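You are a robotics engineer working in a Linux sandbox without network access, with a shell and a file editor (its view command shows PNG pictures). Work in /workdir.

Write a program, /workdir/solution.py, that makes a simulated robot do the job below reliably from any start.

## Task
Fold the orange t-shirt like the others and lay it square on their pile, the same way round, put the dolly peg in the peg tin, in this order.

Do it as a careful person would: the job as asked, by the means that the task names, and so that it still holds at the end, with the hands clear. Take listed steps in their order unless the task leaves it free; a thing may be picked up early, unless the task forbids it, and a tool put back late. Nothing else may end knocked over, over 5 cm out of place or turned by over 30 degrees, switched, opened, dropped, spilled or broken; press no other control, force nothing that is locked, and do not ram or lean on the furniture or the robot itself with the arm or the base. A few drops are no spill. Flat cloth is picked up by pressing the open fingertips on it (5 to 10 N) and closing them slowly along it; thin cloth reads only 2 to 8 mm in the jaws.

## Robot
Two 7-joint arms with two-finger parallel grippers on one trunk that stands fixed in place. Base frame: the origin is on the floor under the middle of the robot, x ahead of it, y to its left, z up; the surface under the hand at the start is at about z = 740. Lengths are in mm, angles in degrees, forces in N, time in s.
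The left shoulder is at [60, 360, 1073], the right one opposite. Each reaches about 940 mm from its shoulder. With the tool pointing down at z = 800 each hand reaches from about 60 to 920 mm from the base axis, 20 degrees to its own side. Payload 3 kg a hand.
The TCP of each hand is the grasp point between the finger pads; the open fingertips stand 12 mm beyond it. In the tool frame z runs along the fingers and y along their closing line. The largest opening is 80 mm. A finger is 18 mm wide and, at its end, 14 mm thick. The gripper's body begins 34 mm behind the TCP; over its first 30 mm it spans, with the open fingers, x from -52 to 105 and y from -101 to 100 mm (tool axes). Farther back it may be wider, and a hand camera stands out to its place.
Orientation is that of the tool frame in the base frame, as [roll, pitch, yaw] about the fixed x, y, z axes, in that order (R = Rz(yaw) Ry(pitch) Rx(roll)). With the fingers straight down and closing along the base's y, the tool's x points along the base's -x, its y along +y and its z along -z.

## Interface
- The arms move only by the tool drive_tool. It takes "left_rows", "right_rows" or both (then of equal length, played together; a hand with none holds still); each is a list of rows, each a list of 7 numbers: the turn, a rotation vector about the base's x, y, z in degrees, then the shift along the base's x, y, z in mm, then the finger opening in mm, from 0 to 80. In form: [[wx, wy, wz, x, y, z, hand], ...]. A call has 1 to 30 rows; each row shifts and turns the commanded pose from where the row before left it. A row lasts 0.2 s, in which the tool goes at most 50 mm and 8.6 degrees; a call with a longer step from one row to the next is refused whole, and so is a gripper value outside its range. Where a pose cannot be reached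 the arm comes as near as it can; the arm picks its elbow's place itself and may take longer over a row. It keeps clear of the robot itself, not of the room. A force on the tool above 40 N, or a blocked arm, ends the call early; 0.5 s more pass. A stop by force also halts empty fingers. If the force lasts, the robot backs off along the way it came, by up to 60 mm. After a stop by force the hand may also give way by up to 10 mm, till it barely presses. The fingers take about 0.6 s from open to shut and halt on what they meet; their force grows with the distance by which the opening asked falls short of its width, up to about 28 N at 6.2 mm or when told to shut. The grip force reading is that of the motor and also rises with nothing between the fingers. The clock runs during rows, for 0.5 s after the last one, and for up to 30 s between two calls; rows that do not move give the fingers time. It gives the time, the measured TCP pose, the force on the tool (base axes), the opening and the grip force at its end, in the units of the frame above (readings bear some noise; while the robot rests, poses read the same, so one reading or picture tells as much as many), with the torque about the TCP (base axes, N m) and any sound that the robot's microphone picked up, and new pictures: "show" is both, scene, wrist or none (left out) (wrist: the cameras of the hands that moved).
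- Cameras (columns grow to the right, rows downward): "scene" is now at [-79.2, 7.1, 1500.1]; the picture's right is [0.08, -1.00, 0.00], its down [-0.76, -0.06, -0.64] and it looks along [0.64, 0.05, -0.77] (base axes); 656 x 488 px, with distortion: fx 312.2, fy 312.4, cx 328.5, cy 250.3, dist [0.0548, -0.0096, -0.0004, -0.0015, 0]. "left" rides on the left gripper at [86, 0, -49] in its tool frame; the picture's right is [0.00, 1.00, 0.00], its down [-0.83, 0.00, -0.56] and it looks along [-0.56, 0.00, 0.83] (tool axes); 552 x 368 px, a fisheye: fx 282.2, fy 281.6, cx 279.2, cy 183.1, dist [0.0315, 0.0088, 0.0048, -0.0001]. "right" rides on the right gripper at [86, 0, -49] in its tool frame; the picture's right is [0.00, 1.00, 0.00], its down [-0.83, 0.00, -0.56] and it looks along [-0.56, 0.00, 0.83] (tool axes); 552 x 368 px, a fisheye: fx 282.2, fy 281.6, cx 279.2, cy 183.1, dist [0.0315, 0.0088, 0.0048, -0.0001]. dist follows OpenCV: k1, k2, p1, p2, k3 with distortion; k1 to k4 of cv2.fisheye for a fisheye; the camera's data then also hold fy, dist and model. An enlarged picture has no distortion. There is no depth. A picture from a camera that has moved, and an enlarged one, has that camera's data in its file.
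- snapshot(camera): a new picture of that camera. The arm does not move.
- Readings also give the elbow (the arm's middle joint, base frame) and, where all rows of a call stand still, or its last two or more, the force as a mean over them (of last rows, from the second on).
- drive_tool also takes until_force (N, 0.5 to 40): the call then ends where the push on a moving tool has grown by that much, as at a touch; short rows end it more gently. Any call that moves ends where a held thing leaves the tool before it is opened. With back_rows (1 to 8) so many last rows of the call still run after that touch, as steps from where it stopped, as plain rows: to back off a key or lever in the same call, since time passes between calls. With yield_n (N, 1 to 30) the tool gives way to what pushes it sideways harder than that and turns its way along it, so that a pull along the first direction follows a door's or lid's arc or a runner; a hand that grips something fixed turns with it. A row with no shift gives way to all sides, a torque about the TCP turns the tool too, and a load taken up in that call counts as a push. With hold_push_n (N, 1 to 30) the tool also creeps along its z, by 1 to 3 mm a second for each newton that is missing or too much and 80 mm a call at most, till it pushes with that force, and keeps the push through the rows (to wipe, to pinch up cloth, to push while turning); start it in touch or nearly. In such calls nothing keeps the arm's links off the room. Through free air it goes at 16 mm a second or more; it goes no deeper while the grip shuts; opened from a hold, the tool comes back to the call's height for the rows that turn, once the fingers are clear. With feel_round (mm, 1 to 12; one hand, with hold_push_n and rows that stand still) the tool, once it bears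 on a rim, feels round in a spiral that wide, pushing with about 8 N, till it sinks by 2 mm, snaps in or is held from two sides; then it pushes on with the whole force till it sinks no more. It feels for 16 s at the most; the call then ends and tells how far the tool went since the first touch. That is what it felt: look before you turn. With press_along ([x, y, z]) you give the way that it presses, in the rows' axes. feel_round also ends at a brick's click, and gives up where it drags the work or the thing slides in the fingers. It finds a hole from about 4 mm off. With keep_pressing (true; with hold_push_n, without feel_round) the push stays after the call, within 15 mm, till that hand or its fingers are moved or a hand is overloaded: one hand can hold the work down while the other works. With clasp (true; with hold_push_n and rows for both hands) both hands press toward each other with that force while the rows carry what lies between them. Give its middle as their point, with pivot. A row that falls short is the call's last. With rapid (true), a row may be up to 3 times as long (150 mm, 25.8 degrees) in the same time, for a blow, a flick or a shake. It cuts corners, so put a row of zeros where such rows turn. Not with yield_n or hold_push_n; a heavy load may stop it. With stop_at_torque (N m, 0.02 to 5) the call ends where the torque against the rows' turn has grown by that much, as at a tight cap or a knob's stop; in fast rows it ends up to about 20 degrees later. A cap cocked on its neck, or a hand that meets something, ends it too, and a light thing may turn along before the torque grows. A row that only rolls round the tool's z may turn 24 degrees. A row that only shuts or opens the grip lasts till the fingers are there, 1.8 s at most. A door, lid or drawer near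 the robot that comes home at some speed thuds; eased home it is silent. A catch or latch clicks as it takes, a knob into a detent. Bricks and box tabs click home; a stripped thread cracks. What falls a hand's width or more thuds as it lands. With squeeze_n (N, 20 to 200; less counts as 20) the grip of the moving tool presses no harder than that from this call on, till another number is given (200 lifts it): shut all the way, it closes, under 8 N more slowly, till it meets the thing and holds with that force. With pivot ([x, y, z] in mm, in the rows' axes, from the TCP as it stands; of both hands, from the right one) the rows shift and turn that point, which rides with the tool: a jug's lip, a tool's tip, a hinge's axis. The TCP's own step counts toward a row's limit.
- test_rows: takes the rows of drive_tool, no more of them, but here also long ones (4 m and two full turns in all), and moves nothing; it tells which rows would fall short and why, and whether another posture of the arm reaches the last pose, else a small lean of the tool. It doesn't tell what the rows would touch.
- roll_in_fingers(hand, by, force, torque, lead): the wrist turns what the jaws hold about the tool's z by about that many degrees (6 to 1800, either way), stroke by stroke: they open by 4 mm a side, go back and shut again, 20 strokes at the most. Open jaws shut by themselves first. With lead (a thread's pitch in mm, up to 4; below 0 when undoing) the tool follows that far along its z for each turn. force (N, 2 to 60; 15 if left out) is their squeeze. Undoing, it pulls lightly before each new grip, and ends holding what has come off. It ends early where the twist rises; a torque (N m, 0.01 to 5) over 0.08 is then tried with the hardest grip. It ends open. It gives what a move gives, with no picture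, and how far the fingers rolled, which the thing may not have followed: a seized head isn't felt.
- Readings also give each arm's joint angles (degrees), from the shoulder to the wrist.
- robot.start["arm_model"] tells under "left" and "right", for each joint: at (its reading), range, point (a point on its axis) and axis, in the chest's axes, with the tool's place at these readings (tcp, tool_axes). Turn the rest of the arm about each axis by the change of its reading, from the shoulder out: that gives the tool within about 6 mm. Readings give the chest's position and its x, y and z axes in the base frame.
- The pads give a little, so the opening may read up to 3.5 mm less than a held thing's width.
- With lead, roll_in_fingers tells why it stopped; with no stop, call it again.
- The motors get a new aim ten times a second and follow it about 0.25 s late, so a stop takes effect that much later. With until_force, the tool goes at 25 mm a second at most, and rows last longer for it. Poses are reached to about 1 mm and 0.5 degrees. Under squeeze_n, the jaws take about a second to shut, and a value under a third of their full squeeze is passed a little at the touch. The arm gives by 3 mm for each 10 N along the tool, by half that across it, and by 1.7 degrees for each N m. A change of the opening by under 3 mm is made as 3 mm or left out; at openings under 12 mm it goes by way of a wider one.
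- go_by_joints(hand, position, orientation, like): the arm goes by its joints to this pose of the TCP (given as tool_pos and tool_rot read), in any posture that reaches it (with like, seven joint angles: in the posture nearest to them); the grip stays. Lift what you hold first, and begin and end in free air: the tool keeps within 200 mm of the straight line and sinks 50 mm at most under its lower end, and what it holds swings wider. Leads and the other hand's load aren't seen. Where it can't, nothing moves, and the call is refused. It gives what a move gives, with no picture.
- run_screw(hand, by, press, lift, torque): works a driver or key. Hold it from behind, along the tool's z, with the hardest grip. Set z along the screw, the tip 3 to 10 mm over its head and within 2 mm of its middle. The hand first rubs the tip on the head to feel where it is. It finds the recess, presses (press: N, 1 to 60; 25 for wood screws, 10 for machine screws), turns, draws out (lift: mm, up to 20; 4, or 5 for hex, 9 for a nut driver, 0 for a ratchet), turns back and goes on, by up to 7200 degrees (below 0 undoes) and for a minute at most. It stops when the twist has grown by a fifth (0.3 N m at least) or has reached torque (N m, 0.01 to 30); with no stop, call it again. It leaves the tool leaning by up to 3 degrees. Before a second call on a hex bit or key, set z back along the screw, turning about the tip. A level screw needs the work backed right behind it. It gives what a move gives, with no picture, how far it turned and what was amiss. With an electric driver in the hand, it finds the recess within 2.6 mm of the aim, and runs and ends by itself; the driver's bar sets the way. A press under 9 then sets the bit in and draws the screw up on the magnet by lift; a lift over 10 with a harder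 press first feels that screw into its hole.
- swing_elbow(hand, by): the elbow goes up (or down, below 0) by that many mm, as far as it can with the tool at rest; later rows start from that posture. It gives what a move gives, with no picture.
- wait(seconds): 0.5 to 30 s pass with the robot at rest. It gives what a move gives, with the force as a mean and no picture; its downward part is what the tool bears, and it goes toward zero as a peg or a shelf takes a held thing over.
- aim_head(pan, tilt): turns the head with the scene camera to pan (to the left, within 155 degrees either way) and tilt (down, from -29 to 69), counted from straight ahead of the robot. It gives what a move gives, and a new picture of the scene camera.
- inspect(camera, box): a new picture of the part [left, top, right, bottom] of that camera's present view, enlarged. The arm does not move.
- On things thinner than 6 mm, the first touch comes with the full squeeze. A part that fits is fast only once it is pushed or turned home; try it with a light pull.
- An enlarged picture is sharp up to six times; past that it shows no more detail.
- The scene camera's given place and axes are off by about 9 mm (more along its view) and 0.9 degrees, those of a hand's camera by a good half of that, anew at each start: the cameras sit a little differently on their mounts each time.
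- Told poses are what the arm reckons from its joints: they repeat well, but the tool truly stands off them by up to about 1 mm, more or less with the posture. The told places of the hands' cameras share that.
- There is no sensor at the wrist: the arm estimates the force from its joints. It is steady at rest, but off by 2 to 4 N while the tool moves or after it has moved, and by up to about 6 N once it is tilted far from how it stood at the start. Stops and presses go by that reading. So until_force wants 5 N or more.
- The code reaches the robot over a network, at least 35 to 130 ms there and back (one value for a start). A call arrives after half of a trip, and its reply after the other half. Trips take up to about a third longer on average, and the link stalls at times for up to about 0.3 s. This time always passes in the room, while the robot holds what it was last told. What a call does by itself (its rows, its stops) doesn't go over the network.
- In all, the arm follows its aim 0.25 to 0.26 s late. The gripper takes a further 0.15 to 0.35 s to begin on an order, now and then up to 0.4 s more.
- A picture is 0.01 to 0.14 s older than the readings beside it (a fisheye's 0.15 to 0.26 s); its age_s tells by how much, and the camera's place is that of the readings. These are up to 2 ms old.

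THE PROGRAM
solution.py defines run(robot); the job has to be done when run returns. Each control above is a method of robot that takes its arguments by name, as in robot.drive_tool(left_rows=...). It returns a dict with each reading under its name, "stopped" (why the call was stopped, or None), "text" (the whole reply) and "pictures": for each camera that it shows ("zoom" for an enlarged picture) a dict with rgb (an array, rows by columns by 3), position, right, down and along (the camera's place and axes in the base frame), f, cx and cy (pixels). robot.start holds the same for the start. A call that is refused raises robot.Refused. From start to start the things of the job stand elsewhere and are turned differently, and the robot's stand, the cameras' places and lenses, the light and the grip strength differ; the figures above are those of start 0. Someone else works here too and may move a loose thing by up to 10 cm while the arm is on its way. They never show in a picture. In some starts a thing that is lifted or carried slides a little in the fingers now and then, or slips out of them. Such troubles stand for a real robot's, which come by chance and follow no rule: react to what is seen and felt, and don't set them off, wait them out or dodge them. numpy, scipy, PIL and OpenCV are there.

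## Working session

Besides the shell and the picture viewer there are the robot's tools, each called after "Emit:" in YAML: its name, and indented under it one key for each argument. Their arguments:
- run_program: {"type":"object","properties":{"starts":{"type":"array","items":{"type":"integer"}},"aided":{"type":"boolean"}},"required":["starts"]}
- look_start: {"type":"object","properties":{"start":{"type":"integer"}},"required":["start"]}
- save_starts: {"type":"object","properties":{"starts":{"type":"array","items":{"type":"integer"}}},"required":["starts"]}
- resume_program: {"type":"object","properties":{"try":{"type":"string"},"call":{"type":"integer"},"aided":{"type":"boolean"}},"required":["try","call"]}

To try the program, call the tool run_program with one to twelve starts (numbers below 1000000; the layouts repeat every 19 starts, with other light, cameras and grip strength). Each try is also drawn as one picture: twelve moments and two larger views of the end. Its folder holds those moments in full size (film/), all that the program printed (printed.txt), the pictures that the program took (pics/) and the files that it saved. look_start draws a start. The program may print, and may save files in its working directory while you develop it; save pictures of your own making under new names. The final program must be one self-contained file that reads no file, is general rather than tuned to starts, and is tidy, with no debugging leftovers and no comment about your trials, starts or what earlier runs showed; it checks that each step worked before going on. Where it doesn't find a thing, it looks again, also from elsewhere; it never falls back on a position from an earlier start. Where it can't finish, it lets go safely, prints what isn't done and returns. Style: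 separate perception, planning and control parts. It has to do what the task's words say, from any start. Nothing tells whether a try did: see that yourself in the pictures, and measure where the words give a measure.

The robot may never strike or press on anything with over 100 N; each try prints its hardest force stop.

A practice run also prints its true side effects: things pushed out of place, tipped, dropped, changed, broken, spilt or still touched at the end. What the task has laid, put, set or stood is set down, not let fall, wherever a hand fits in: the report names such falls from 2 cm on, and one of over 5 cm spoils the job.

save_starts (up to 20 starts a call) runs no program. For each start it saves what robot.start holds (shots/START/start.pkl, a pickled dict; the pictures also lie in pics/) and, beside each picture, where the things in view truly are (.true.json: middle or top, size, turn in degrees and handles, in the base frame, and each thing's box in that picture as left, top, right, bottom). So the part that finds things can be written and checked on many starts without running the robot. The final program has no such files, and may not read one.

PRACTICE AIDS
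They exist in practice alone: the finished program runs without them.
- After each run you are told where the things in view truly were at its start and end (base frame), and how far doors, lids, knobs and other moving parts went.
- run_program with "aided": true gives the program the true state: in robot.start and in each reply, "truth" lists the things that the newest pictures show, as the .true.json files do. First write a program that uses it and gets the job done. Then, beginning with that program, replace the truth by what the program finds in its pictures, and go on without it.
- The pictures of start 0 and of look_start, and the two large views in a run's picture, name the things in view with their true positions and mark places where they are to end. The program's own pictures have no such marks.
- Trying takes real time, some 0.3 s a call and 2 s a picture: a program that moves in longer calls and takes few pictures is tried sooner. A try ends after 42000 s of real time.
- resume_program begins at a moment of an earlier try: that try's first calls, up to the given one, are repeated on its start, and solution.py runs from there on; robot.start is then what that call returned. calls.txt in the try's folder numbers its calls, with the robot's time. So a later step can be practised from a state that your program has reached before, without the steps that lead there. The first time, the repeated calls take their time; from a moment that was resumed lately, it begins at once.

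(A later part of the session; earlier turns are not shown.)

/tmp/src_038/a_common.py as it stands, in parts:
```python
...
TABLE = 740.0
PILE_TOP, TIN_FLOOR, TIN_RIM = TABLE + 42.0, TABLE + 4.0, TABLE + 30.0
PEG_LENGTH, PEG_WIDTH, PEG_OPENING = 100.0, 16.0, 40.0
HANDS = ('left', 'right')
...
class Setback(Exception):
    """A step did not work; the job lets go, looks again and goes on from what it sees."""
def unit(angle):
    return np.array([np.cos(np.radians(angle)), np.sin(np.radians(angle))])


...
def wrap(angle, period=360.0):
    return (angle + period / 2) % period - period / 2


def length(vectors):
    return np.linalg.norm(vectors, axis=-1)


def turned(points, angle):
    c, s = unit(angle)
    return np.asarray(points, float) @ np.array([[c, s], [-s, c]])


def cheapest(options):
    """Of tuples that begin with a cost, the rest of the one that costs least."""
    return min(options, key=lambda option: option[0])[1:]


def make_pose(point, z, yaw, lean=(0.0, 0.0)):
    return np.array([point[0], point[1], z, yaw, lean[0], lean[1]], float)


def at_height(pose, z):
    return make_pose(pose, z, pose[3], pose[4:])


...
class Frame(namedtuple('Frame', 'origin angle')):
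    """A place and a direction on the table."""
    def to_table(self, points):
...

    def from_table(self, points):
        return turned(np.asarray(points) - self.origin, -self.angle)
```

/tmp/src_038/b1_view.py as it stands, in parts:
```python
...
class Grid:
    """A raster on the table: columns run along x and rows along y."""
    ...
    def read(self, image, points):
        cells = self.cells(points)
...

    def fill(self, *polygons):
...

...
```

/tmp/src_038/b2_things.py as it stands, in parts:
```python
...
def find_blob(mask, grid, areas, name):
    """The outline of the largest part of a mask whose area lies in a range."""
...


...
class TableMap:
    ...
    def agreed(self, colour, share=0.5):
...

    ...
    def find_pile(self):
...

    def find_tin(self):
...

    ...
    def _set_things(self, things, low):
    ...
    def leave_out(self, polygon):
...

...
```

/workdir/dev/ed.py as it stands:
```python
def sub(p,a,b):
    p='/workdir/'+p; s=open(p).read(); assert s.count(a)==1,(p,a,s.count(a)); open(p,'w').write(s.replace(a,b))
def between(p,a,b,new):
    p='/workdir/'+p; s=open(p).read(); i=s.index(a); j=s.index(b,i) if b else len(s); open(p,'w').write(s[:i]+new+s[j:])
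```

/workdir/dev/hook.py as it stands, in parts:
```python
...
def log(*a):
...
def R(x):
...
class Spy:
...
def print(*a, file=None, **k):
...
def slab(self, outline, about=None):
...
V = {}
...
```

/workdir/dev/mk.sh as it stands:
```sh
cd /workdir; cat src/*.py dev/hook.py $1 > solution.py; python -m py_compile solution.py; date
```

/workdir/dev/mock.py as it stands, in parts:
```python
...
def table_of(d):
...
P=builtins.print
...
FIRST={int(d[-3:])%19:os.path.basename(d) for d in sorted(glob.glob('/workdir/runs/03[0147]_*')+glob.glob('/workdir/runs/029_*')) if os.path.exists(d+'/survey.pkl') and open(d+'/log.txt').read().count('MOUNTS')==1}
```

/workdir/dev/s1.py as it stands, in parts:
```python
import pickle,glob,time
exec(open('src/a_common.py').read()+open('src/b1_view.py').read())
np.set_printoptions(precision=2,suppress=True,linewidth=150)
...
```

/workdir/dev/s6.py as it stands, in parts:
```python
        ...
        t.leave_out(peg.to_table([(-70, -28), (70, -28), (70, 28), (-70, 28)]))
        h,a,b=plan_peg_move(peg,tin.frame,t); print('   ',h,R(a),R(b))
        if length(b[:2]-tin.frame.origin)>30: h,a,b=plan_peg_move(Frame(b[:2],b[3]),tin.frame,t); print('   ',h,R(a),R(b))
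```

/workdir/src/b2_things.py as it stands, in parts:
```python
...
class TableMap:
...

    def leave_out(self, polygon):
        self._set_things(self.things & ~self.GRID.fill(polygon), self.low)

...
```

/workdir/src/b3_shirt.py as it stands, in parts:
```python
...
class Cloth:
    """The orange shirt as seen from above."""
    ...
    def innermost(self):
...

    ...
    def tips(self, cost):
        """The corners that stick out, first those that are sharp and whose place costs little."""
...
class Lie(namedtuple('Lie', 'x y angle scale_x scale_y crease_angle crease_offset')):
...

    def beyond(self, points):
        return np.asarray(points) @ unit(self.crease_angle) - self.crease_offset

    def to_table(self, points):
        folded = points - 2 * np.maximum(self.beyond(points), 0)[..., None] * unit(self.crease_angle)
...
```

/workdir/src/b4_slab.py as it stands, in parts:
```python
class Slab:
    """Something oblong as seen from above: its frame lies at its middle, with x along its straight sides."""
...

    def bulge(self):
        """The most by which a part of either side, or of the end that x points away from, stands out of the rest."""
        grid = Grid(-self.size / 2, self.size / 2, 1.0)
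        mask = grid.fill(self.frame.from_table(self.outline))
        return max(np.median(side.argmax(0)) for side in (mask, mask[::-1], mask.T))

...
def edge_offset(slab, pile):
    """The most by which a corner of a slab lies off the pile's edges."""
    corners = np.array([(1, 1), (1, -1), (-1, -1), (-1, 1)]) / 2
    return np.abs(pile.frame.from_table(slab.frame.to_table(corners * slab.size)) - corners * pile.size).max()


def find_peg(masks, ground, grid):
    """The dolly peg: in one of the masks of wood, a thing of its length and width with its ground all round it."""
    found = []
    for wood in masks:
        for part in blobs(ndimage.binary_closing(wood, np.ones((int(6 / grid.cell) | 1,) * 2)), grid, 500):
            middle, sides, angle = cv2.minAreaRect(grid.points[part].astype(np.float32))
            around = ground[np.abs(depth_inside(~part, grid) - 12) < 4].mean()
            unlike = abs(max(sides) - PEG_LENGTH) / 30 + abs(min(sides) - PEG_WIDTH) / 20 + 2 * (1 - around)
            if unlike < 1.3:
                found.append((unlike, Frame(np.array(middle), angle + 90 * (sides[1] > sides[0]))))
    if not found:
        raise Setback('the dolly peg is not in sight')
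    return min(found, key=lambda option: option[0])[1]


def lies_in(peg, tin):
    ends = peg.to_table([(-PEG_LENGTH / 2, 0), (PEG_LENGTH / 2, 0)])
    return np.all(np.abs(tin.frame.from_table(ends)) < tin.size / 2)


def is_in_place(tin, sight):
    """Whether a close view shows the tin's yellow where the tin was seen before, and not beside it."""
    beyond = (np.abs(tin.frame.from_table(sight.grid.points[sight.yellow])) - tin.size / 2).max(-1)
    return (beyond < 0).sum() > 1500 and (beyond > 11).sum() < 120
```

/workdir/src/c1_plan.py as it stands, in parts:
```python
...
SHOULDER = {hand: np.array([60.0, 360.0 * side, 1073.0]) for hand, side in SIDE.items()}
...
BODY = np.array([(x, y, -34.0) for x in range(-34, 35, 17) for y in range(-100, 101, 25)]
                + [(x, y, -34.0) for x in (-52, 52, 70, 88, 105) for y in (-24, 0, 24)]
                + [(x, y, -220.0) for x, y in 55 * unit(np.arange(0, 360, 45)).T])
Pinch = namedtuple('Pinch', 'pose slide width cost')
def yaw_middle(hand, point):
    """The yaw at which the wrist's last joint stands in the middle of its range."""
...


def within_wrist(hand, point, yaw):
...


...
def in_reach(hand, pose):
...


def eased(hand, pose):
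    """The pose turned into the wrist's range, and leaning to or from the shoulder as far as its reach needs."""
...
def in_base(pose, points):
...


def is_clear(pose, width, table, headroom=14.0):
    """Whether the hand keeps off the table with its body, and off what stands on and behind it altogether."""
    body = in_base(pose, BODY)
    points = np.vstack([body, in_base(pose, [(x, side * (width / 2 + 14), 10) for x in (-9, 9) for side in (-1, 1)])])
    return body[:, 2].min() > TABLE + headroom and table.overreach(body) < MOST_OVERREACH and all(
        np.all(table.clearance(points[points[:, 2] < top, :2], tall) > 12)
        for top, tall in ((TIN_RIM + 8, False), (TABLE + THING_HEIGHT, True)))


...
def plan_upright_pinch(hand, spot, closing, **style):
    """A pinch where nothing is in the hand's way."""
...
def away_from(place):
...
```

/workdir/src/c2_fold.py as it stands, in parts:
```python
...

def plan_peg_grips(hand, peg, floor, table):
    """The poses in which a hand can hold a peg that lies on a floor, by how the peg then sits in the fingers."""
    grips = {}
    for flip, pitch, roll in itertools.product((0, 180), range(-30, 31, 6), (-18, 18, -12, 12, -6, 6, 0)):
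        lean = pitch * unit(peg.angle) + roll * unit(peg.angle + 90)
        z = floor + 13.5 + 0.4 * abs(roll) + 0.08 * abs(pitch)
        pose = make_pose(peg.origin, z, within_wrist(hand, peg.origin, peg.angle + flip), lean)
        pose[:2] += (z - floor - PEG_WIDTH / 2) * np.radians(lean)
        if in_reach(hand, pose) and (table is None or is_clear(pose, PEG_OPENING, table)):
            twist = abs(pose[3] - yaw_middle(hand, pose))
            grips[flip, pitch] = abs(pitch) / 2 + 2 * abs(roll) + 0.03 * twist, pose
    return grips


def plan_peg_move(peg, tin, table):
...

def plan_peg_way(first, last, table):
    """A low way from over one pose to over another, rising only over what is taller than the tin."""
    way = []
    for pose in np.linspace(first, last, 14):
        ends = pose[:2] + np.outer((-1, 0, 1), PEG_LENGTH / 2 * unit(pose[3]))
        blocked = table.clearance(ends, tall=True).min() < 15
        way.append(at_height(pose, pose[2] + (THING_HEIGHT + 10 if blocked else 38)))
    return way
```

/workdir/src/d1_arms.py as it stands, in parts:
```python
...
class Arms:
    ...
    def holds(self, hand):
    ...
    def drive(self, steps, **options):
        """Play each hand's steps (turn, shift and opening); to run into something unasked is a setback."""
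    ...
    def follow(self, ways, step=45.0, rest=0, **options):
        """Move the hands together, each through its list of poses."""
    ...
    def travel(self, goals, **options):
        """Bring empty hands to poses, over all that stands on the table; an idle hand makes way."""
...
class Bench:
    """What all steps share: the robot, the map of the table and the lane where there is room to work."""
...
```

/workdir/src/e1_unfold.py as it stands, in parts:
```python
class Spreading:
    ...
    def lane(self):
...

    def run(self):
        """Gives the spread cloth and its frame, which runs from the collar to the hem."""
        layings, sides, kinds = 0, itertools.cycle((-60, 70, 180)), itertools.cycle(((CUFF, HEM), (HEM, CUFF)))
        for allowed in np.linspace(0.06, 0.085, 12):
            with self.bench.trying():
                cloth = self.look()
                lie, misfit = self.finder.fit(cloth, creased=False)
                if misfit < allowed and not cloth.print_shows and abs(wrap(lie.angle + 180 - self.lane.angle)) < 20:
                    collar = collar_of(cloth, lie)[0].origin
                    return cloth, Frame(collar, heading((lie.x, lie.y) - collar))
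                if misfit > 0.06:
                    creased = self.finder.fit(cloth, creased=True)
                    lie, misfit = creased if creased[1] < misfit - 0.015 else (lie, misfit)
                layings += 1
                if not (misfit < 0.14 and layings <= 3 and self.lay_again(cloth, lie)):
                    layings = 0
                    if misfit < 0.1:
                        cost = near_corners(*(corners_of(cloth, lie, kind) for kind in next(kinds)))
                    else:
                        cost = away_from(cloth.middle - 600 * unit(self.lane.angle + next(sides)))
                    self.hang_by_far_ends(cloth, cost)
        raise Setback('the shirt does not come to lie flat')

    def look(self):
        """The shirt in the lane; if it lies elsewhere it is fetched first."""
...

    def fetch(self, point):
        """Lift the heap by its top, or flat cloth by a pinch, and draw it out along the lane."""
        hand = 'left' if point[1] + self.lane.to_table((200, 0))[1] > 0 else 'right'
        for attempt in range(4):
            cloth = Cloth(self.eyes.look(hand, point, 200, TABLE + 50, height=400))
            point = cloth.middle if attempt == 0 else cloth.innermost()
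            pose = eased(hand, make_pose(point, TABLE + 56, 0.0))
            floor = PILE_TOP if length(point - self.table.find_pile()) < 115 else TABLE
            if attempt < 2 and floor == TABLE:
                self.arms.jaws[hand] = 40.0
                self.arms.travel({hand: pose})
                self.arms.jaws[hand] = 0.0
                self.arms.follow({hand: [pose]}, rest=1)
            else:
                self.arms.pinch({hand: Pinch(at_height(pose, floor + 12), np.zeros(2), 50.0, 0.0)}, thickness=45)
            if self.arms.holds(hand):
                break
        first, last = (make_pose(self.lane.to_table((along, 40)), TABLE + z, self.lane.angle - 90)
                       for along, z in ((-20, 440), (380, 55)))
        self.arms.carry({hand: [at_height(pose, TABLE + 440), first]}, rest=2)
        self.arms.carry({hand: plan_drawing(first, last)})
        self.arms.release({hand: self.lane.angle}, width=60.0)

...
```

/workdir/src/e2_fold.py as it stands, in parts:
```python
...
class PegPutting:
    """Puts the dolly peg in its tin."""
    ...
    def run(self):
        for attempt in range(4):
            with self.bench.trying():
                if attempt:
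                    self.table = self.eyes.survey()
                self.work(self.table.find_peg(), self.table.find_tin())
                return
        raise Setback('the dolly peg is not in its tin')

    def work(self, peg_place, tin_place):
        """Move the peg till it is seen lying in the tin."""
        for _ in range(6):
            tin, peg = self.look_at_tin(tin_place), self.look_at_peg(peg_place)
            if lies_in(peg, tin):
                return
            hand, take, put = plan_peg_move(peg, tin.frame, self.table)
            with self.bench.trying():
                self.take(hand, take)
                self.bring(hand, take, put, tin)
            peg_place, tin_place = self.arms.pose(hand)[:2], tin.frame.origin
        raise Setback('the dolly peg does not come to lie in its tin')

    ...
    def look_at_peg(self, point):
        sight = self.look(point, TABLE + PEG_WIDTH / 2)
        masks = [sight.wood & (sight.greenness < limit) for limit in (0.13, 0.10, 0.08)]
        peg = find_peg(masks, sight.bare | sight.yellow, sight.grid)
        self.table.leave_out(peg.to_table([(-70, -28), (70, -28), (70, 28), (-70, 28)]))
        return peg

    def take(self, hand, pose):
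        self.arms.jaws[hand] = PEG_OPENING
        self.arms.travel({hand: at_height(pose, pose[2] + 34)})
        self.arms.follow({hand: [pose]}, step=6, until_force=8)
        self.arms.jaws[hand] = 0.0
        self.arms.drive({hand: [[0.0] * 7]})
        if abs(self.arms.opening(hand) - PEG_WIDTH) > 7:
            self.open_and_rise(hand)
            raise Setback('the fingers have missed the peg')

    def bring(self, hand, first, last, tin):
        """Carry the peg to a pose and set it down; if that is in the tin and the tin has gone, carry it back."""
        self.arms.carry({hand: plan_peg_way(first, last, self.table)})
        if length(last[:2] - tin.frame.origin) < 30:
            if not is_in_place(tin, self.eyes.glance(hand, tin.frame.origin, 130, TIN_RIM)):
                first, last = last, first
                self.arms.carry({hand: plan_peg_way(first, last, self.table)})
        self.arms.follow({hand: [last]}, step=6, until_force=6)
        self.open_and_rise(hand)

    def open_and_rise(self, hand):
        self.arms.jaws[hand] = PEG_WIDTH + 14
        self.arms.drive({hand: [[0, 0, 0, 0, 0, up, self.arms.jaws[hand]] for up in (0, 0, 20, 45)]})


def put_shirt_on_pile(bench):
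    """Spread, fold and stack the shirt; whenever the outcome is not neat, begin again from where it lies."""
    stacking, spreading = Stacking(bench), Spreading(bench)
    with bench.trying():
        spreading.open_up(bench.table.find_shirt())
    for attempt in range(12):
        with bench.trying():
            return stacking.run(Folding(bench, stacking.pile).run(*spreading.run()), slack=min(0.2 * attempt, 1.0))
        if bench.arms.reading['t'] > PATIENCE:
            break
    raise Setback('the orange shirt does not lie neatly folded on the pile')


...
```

View /workdir/pics/a.png

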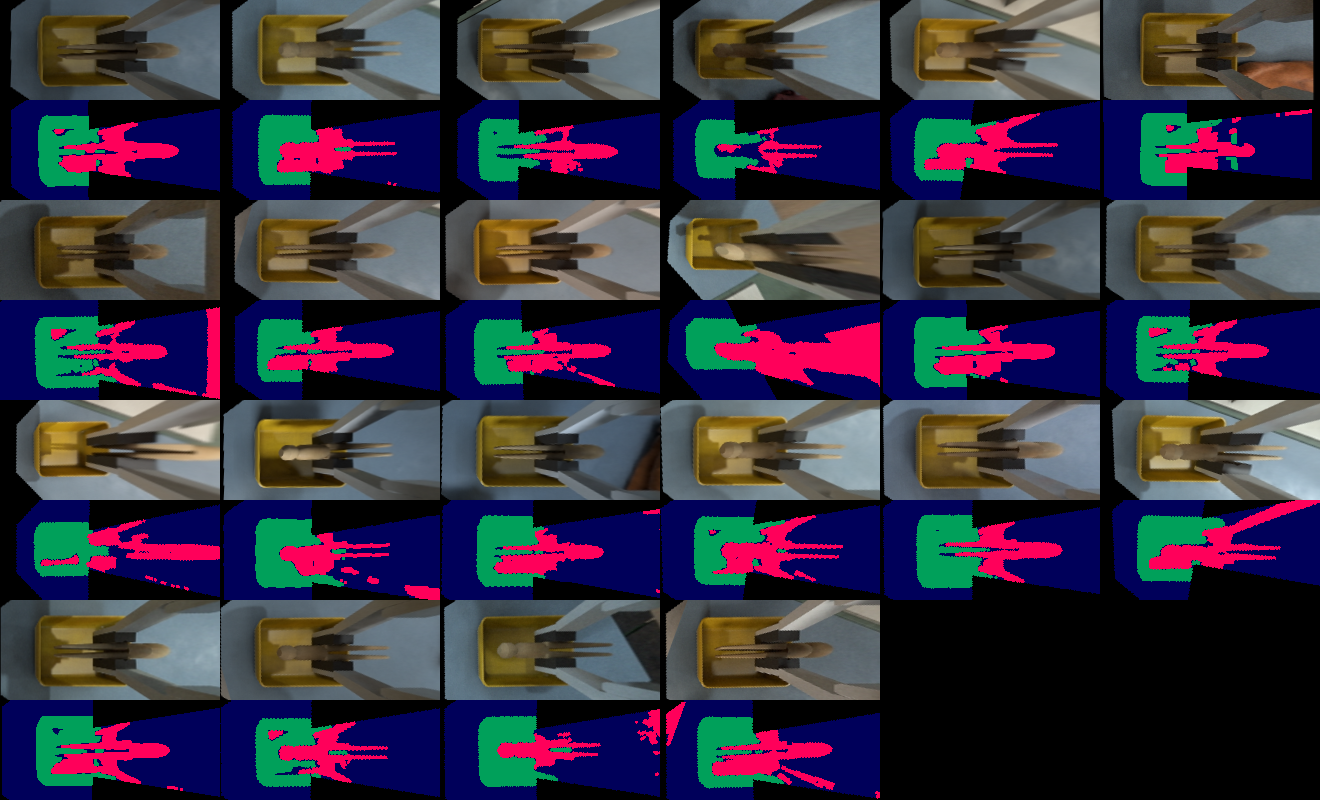

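```bash
cd /workdir && cat > /tmp/e.py <<'EOF'
exec(open('/workdir/dev/ed.py').read())
sub('src/a_common.py',"100.0, 16.0, 40.0","100.0, 16.0, 32.0")
sub('src/b4_slab.py',"    def bulge(self):",'''    def beyond(self, points):
        return (np.abs(self.frame.from_table(points)) - self.size / 2).max(-1)

    def bulge(self):''')
sub('src/a_common.py',"        return turned(np.asarray(points) - self.origin, -self.angle)\n",'''        return turned(np.asarray(points) - self.origin, -self.angle)

    def corners(self, size):
        return self.to_table(np.array([(1, 1), (1, -1), (-1, -1), (-1, 1)]) * size / 2)
''')
between('src/b4_slab.py',"    corners = np.array([(1, 1)","def find_peg","    return np.abs(turned(slab.frame.corners(slab.size) - pile.frame.corners(pile.size), -pile.frame.angle)).max()\n\n\n")
between('src/b4_slab.py',"def lies_in(",None,'''def lies_in(peg, tin):
    return tin.beyond(peg.corners((PEG_LENGTH, 0))).max() < 0


def is_in_place(tin, sight):
    """Whether a close view shows the tin's yellow where the tin was seen before, and not beside it."""
    beyond = tin.beyond(sight.grid.points[sight.yellow])
    return (beyond < 0).sum() > 1500 and (beyond > 11).sum() < 120


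''')
between('src/c1_plan.py',"def is_clear(","    return body[:, 2].min()",'''def fingertips(pose, width):
    return in_base(pose, [(x, side * (width / 2 + 14), 10) for x in (-9, 9) for side in (-1, 1)])


def is_clear(pose, width, table, headroom=14.0):
    """Whether the hand keeps off the table with its body, and off what stands on and behind it altogether."""
    body = in_base(pose, BODY)
    points = np.vstack([body, fingertips(pose, width)])
''')
between('src/c2_fold.py',"def plan_peg_grips(","def plan_peg_way(",'''def clears_rim(pose, tin):
    """Whether the fingers are both within the tin or both outside it, and the hand's body keeps off it."""
    beyond, body = tin.beyond(fingertips(pose, PEG_OPENING)[:, :2]), in_base(pose, BODY)
    return (beyond.min() > 3 or beyond.max() < -5) and np.all(tin.beyond(body[body[:, 2] < TIN_RIM + 6, :2]) > 10)


def plan_peg_grips(hand, peg, tin, table):
    """The poses in which a hand can hold a peg that lies so, by how the peg then sits in the fingers."""
    grips, rolls = {}, (-18, 18, -12, 12, -6, 6, 0)
    for along, flip, pitch, roll in itertools.product((0, -24, 24), (0, 180), range(-30, 31, 6), rolls):
        spot, lean = peg.to_table((along, 0)), turned((pitch, roll), peg.angle)
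        floor, height = TIN_FLOOR if tin.beyond(spot) < 0 else TABLE, 13.5 + 0.4 * abs(roll) + 0.08 * abs(pitch)
        pose = make_pose(spot + (height - PEG_WIDTH / 2) * np.radians(lean), floor + height,
                         within_wrist(hand, spot, peg.angle + flip), lean)
        if in_reach(hand, pose) and (table is None or clears_rim(pose, tin) and is_clear(pose, PEG_OPENING, table)):
            twist = abs(pose[3] - yaw_middle(hand, pose))
            grips[along, flip, pitch] = abs(along) + abs(pitch) / 2 + 2 * abs(roll) + 0.03 * twist, pose
    return grips


def plan_peg_move(peg, tin, table):
    """A hand and its poses to take the peg and to set it down: in the tin, or else where the other hand gets at it."""
    def moves(hand, places, obstacles):
        takes = plan_peg_grips(hand, peg, tin, table)
        for extra, place in places if takes else ():
            for sit, (cost, pose) in plan_peg_grips(hand, place, tin, obstacles).items():
                if sit in takes:
                    yield extra + cost + takes[sit][0], hand, takes[sit][1], pose

    in_tin = [(abs(turn), Frame(tin.frame.origin, tin.frame.angle + flip + turn))
              for flip in (0, 180) for turn in (-15, 0, 15)]
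    options = [move for hand in HANDS for move in moves(hand, in_tin, None)]
    if not options:
        points = Grid((350, -400), (800, 400), 20.0).points.reshape(-1, 2)
        reach = np.max([length(points - SHOULDER[hand][:2]) for hand in HANDS], 0)
        room = np.minimum(table.room(points), tin.beyond(points))
        cost = 3 * np.maximum(150 - room, 0) + np.maximum(reach - 720, 0) + 0.1 * length(points - peg.origin)
        spot = points[np.argmin(cost)]
        between = [(0.1 * abs(wrap(angle - peg.angle)), Frame(spot, angle)) for angle in range(0, 360, 30)]
        if length(spot - peg.origin) > 40:
            options = [move for hand in HANDS for move in moves(hand, between, table)]
    if not options:
        raise Setback('no hand gets at both the peg and its tin')
    return cheapest(options)


''')
between('src/e2_fold.py',"                self.work(self.table.find_peg()","        raise Setback('the dolly peg is not in its tin')",'''                peg_place = tin_place = self.table.find_tin()
                with suppress(Setback):
                    peg_place = tin_place if attempt == 2 else self.table.find_peg()
                return self.work(peg_place, tin_place)
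''')
sub('src/e2_fold.py',"    def run(self):\n        for attempt in range(4):\n",'''    def run(self):
        """If the peg is not found, the table is surveyed again, and the tin, where it is hard to see from afar."""
        for attempt in range(5):
''')
sub('src/e2_fold.py',"            hand, take, put = plan_peg_move(peg, tin.frame, self.table)\n",
'''            self.table.leave_out(peg.corners((PEG_LENGTH + 40, PEG_WIDTH + 40)), tin.frame.corners(tin.size + 60))
            hand, take, put = plan_peg_move(peg, tin, self.table)
''')
sub('src/e2_fold.py','''        peg = find_peg(masks, sight.bare | sight.yellow, sight.grid)
        self.table.leave_out(peg.to_table([(-70, -28), (70, -28), (70, 28), (-70, 28)]))
        return peg
''','''        return find_peg(masks, sight.bare | sight.yellow, sight.grid)
''')
sub('src/b2_things.py','''    def leave_out(self, polygon):
        self._set_things(self.things & ~self.GRID.fill(polygon), self.low)''','''    def leave_out(self, *polygons):
        self._set_things(self.things & ~self.GRID.fill(*polygons), self.low)''')
sub('src/e2_fold.py',"        if length(last[:2] - tin.frame.origin) < 30:\n","        if tin.beyond(last[:2]) < 0:\n")
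between('src/e2_fold.py',"        self.arms.jaws[hand] = PEG_WIDTH + 14","def put_shirt_on_pile",'''        self.arms.jaws[hand] = PEG_OPENING
        self.arms.drive({hand: [[0, 0, 0, 0, 0, up, PEG_OPENING] for up in (0, 0, 20, 45)]})


''')
# fetch
between('src/e1_unfold.py',"    def fetch(self, point):","        first, last = (make_pose(self.lane",'''    def grab(self, hand, point):
        """Take the heap by its top; cloth that lies flat or on the pile is pinched in its middle or at a corner."""
        for attempt in range(5):
            cloth = Cloth(self.eyes.look(hand, point, 200, TABLE + 50, height=400))
            point = cloth.middle if attempt == 0 else cloth.innermost()
            pose = eased(hand, make_pose(point, TABLE + 56, 0.0))
            floor = PILE_TOP if length(point - self.table.find_pile()) < 115 else TABLE
            if floor == TABLE and attempt < 2:
                self.arms.jaws[hand] = 40.0
                self.arms.travel({hand: pose})
                self.arms.jaws[hand] = 0.0
                self.arms.follow({hand: [pose]}, rest=1)
            else:
                pinch = Pinch(pose, np.zeros(2), 40.0 + 10 * attempt, 0.0)
                if floor == PILE_TOP and attempt < 4:
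                    tip = cloth.tips(away_from(point + 300 * unit(45 + 90 * attempt)))[0]
                    pinch = plan_upright_pinch(hand, tip.point + 50 * unit(tip.inward), tip.inward, width=66.0, tilt=5)
                self.arms.pinch({hand: pinch._replace(pose=at_height(pinch.pose, floor + 12))}, thickness=45)
            if self.arms.holds(hand):
                return
        raise Setback('the shirt could not be picked up')

    def fetch(self, point):
        """Lift the shirt with one hand and draw it out along the lane."""
        hand = 'left' if point[1] + self.lane.to_table((200, 0))[1] > 0 else 'right'
        self.grab(hand, point)
''')
sub('src/e1_unfold.py',"{hand: [at_height(pose, TABLE + 440), first]}","{hand: [at_height(self.arms.pose(hand), TABLE + 440), first]}")
EOF
python /tmp/e.py; awk 'length>120{print FILENAME": "FNR}' src/*.py
sed -i 's/t.leave_out(peg.to_table(\[(-70,-28),(70,-28),(70,28),(-70,28)\]))/t.leave_out(peg.corners((140,56)),tin.frame.corners(tin.size+60))/; s/tin.frame,t)/tin,t)/' /tmp/r.py; time python /tmp/r.py; python /tmp/q.py
```

```text
0 037_start247 [742, 321] [729, -396] left [742, 321, 754, -31, 0, 0] [630, 60, 754, -30, 0, 0] 0 4
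1 037_start248 [700, 240] [662, -460] right [674, 229, 756, 202, -28, -11] [672, -434, 760, 69, 11, 28] 0 3
2 034_start230 [746, 236] [832, -412] left [747, 236, 756, 13, 7, -5] [611, 100, 754, 0, 6, 0] 0 6
3 034_start231 [779, 2] [752, -648] right [778, 1, 754, 45, -8, -8] [752, -650, 758, 69, -4, -11] 0 5
4 034_start232 [650, -76] [703, -662] right [650, -76, 754, 180, 0, 0] [703, -662, 758, 80, 0, 0] 0 4
5 031_start214 [604, 138] [633, -462] right [606, 137, 758, 61, 10, -6] [633, -462, 758, 78, 0, 0] 0 2
6 031_start215 [763, 420] [874, -366] left [765, 420, 758, -76, 12, 3] [590, 120, 754, -60, 0, 0] 0 2
7 034_start235 [809, 259] [776, -514] left [809, 259, 754, -39, 0, 0] [630, -60, 754, -30, 0, 0] 0 2
8 037_start255 [759, 283] [784, -365] left [759, 282, 756, -120, 5, -3] [630, 80, 754, -120, 0, 0] 0 4
9 037_start256 [722, 360] [667, -278] left [728, 332, 756, -79, 6, -29] [651, -255, 760, -235, -17, 25] 0 4
10 029_start200 [764, 304] [890, -405] left [765, 304, 756, -135, 8, 0] [630, 61, 754, -120, 3, 5] 0 4
11 030_start201 [768, 457] [754, -219] left [768, 456, 756, -143, 4, -5] [530, 180, 754, -150, 0, 0] 0 2
12 037_start259 [718, 370] [677, -353] left [718, 370, 756, -75, 6, 2] [550, 160, 754, -60, 0, 0] 0 1
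13 031_start222 [610, 195] [689, -471] right [611, 191, 761, 18, 6, -17] [689, -471, 758, 108, 0, 0] 0 3
14 037_start261 [740, 362] [714, -455] left [740, 362, 754, -135, 0, 0] [590, 120, 754, -120, 0, 0] 0 6
15 034_start243 [740, 167] [705, -552] left [742, 166, 758, -114, 11, -5] [590, -120, 754, -120, 0, 0] 0 3
16 037_start263 [727, 55] [657, -543] right [726, 55, 754, 63, -3, -5] [656, -543, 758, 65, -3, -5] 0 3
17 037_start264 [686, 454] [676, -225] left [684, 452, 755, -120, -12, -21] [674, -223, 759, -224, -17, 17] 0 5
18 034_start246 [706, 281] [795, -494] left [707, 281, 756, -137, 8, 0] [650, 41, 754, -120, 3, 5] 0 5
16 034_start244 [728, 57] [658, -542] right [728, 56, 754, 68, -2, -6] [657, -543, 758, 66, -2, -5] 0 3
227 Frame(origin=array([748.5, -21.8]), angle=np.float64(9.766532723904637)) 4.447388410568237
-> the shirt does not lie square on the pile
212 Frame(origin=array([ 678.9, -257.6]), angle=np.float64(22.638553815961156)) 3.87054443359375
-> 
Setback: the orange shirt is not in sight
-> 
-> 
214 Frame(origin=array([673.3, -93.3]), angle=np.float64(18.740789160212444)) 3.777775526046753
-> 
real	3m58.249s
user	3m55.894s
sys	0m3.010s
```

```bash
cd /workdir && cat > /tmp/e.py <<'EOF'
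exec(open('/workdir/dev/ed.py').read())
sub('src/c2_fold.py',"(table is None or clears_rim(pose, tin) and is_clear(pose, PEG_OPENING, table)):","clears_rim(pose, tin) and is_clear(pose, PEG_OPENING, table):")
between('src/c2_fold.py',"def plan_peg_move(","    if not options:\n        raise Setback('no hand gets",'''def peg_places(peg, tin, table):
    """Where the peg may be set down, with costs: in the tin, or on the table where both hands get at it."""
    for flip, turn in itertools.product((0, 180), (-15, 0, 15)):
        yield abs(turn), Frame(tin.frame.origin, tin.frame.angle + flip + turn)
    points = Grid((350, -400), (800, 400), 20.0).points.reshape(-1, 2)
    reach = np.max([length(points - SHOULDER[hand][:2]) for hand in HANDS], 0)
    room = np.minimum(table.room(points), tin.beyond(points))
    cost = 3 * np.maximum(150 - room, 0) + np.maximum(reach - 720, 0) + 0.1 * length(points - peg.origin)
    spot = points[np.argmin(cost)]
    if length(spot - peg.origin) > 40:
        for angle in range(0, 360, 30):
            yield 50 + 0.1 * abs(wrap(angle - peg.angle)), Frame(spot, angle)


def plan_peg_move(peg, tin, table):
    """A hand and its poses to take the peg and to set it down."""
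    options = []
    for hand in HANDS:
        takes = plan_peg_grips(hand, peg, tin, table)
        for extra, place in peg_places(peg, tin, table) if takes else ():
            options += [(extra + cost + takes[sit][0], hand, takes[sit][1], pose)
                        for sit, (cost, pose) in plan_peg_grips(hand, place, tin, table).items() if sit in takes]
''')
between('src/c2_fold.py',"    grips, rolls = {}","    return grips",'''    grips = {}
    for along, flip, pitch in itertools.product((0, -24, 24), (0, 180), range(-30, 31, 6)):
        spot = peg.to_table((along, 0))
        floor, yaw = TIN_FLOOR if tin.beyond(spot) < 0 else TABLE, within_wrist(hand, spot, peg.angle + flip)
        for roll in (0, -6, 6, -12, 12, -18, 18):
            lean, height = turned((pitch, roll), peg.angle), 13.5 + 0.4 * abs(roll) + 0.08 * abs(pitch)
            pose = make_pose(spot + (height - PEG_WIDTH / 2) * np.radians(lean), floor + height, yaw, lean)
            if in_reach(hand, pose) and clears_rim(pose, tin) and is_clear(pose, PEG_OPENING, table):
                twist = abs(yaw - yaw_middle(hand, pose))
                grips[along, flip, pitch] = abs(along) + abs(pitch) / 2 + 2 * abs(roll) + 0.03 * twist, pose
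                break
''')
EOF
python /tmp/e.py; cat > /tmp/r2.py <<'EOF'
exec(open('/workdir/dev/mock.py').read())
import time
rng=np.random.default_rng(1)
for lay,d in sorted(FIRST.items()):
    t=table_of(d)
    ground=t.agreed('bare')|t.agreed('yellow')
    peg=find_peg([t.agreed('wood',s)&t.top for s in (.3,.5)],ground,t.GRID)
    tin=Slab(find_blob(t.agreed('yellow'),t.GRID,(6e3,4e4),'tin')); tin.size=np.array([128.,98.])
    t.leave_out(peg.corners((140,56)),tin.frame.corners(tin.size+70))
    out=[]; p=peg; t0=time.time()
    try:
      for k in range(4):
        h,take,put=plan_peg_move(p,tin,t); out+=[h[0],R(take),R(put)]
        if tin.beyond(put[:2])<0: break
        p=Frame(put[:2],put[3])
    except Setback as e: out.append(str(e))
    P(lay,*out,'%.1f'%(time.time()-t0))
    res=[]
    for k in range(5):
        tn=Slab(tin.outline+100*unit(rng.uniform(0,360))); tn.size=tin.size
        if t.room(tn.frame.corners(tn.size)).min()<10: continue
        try: h,take,put=plan_peg_move(p,tn,t); res.append('ok' if tn.beyond(put[:2])<0 else 'ho%s'%R(tn.frame.origin))
        except Setback: res.append(R(tn.frame.origin))
    res.append('|')
    for k in range(6):
        q=Frame(tin.frame.origin+rng.uniform(25,120)*unit(rng.uniform(45,135)),tin.frame.angle+rng.normal(0,25))
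        try: h,take,put=plan_peg_move(q,tin,t); res.append('ok' if tin.beyond(put[:2])<0 else 'ho')
        except Setback: res.append((R(tin.frame.from_table(q.origin)),R(q.angle-tin.frame.angle)))
    P('    ',*res)
EOF
time python /tmp/r2.py
```

```text
0 l [742, 321, 754, -31, 0, 0] [630, 60, 754, -30, 0, 0] r [630, 60, 754, 150, 0, 0] [729, -396, 758, 90, 0, 0] 2.5
     ok ok ok | ok ok ok ok ok ok
1 l [700, 240, 754, -158, 0, 0] [670, -20, 754, -150, 0, 0] r [670, -20, 754, 30, 0, 0] [662, -460, 758, 69, 0, 0] 2.5
     ok ok | ([18, 36], -3) ([31, 19], -9) ok ok ([52, 68], -17) ([31, 39], -2)
2 l [747, 236, 756, 13, 7, -5] [611, 100, 754, 0, 6, 0] r [611, 100, 754, 0, 0, 0] [832, -412, 758, 102, 0, 0] 1.6
     ok | ok ([28, -33], -27) ok ([28, -43], 7) ok ok
3 r [778, 1, 754, 45, -8, -8] [752, -650, 758, 69, -4, -11] 1.6
     ok ok | ok ok ok ([29, 35], 22) ok ok
4 r [650, -76, 754, 180, 0, 0] [703, -662, 758, 80, 0, 0] 1.6
     ok ok ok | ok ok ok ok ok ok
5 r [606, 137, 758, 61, 10, -6] [633, -462, 758, 78, 0, 0] 1.7
     ok ok ok | ([59, 55], -38) ([59, 8], 64) ok ok ok ok
6 l [765, 420, 758, -76, 12, 3] [590, 120, 754, -60, 0, 0] r [590, 120, 754, 120, 0, 0] [872, -366, 762, 101, -12, -2] 1.4
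     ok ok ok ok | ok ok ok ([50, 18], -23) ([51, -36], -29) ok
7 l [809, 259, 754, -39, 0, 0] [630, -60, 754, -30, 0, 0] r [630, -60, 754, 150, 0, 0] [776, -514, 758, 117, 0, 0] 1.4
     ok ok ok | ok ok ok ok ok ok
8 l [759, 282, 756, -120, 5, -3] [630, 80, 754, -120, 0, 0] r [630, 80, 754, 60, 0, 0] [784, -365, 758, 114, 0, 0] 2.2
     ok ok | ok ok ([38, -59], -40) ok ok ok
9 l [722, 360, 754, -79, 0, 0] [550, 160, 754, -90, 0, 0] r [550, 160, 754, 90, 0, 0] [667, -278, 758, 125, 0, 0] 2.5
     ok | ok ok ok ([29, -68], 19) ([19, -47], -17) ([19, -37], 13)
10 l [765, 304, 756, -135, 8, 0] [630, 61, 754, -120, 3, 5] r [630, 59, 754, 60, -6, -10] [885, -408, 766, -18, -17, -13] 1.4
     ok | ok ([4, -36], -18) ok ([-16, -50], 45) ho ([38, -54], -8)
11 l [768, 456, 756, -143, 4, -5] [530, 180, 754, -150, 0, 0] r [530, 180, 754, 30, 0, 0] [754, -219, 758, 90, 0, 0] 1.5
     ok ok ok | ok ok ([25, 23], 1) ([48, -31], -1) ([48, 32], -14) ok
12 l [718, 370, 756, -75, 6, 2] [550, 160, 754, -60, 0, 0] r [550, 160, 754, 120, 0, 0] [677, -353, 758, 108, 0, 0] 1.4
     ok ok | ok ok ok ok ok ([21, -23], 7)
13 r [611, 191, 761, 18, 6, -17] [689, -471, 758, 108, 0, 0] 1.7
     ok ok ok ok | ok ok ok ok ([16, -27], -9) ok
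14 l [740, 362, 754, -135, 0, 0] [590, 120, 754, -120, 0, 0] r [590, 120, 754, 60, 0, 0] [714, -455, 758, 72, 0, 0] 1.6
     ok ok ok ok | ok ok ok ok ok ok
15 l [742, 166, 758, -114, 11, -5] [590, -120, 754, -120, 0, 0] r [590, -120, 754, 60, 0, 0] [705, -552, 758, -57, 0, 0] 1.4
     ok ok ok ok | ok ok ([20, -70], 22) ok ok ok
16 r [726, 55, 754, 63, -3, -5] [656, -543, 758, 65, -3, -5] 1.5
     ok ok ok ok | ([65, -10], -42) ok ok ok ok ok
17 l [686, 454, 754, -120, 0, 0] [570, 140, 754, -120, 0, 0] r [570, 140, 754, 60, 0, 0] [676, -225, 758, 121, 0, 0] 1.5
     ok ok ok ok | ([33, -39], -5) ok ok ([59, -49], 50) ok ([11, -27], -25)
18 l [707, 281, 756, -137, 8, 0] [650, 41, 754, -120, 3, 5] r [650, 41, 754, 60, 0, 0] [795, -494, 758, 70, 0, 0] 1.4
     | ok ok ok ok ok ok
real	3m44.537s
user	3m42.830s
sys	0m2.447s
```

```bash
cd /workdir && cat > dev/t11.py <<'EOF'
_move = plan_peg_move
def plan_peg_move(peg, tin, table):
    hand, take, put = _move(peg, tin, table)
    log('PRINT plan', hand, R(take), R(put), 'peg in tin frame', R(tin.frame.from_table(peg.origin)), R(peg.angle - tin.frame.angle))
    if tin.beyond(put[:2]) < 0 and not V.get('done'):
        V['done'] = True
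        a, b = V['v']
        take[:2] -= a * unit(take[3]); put[:2] += b * unit(put[3])
        log('PRINT spoiled', a, b)
    return hand, take, put
def run(robot):
    rng = np.random.default_rng(int(abs(robot.start['pictures']['scene']['position'][0]) * 1000))
    V['v'] = np.array([(25, 0), (35, 0), (42, 8), (42, 20), (40, 35)][rng.integers(5)]) * rng.choice((-1, 1))
    b = Bench(Spy(robot))
    try: PegPutting(b).run()
    except Setback as e: print('Not done', e)
    b.arms.travel({})
EOF
sh dev/mk.sh dev/t11.py
```

```text
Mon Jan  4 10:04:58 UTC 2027
```

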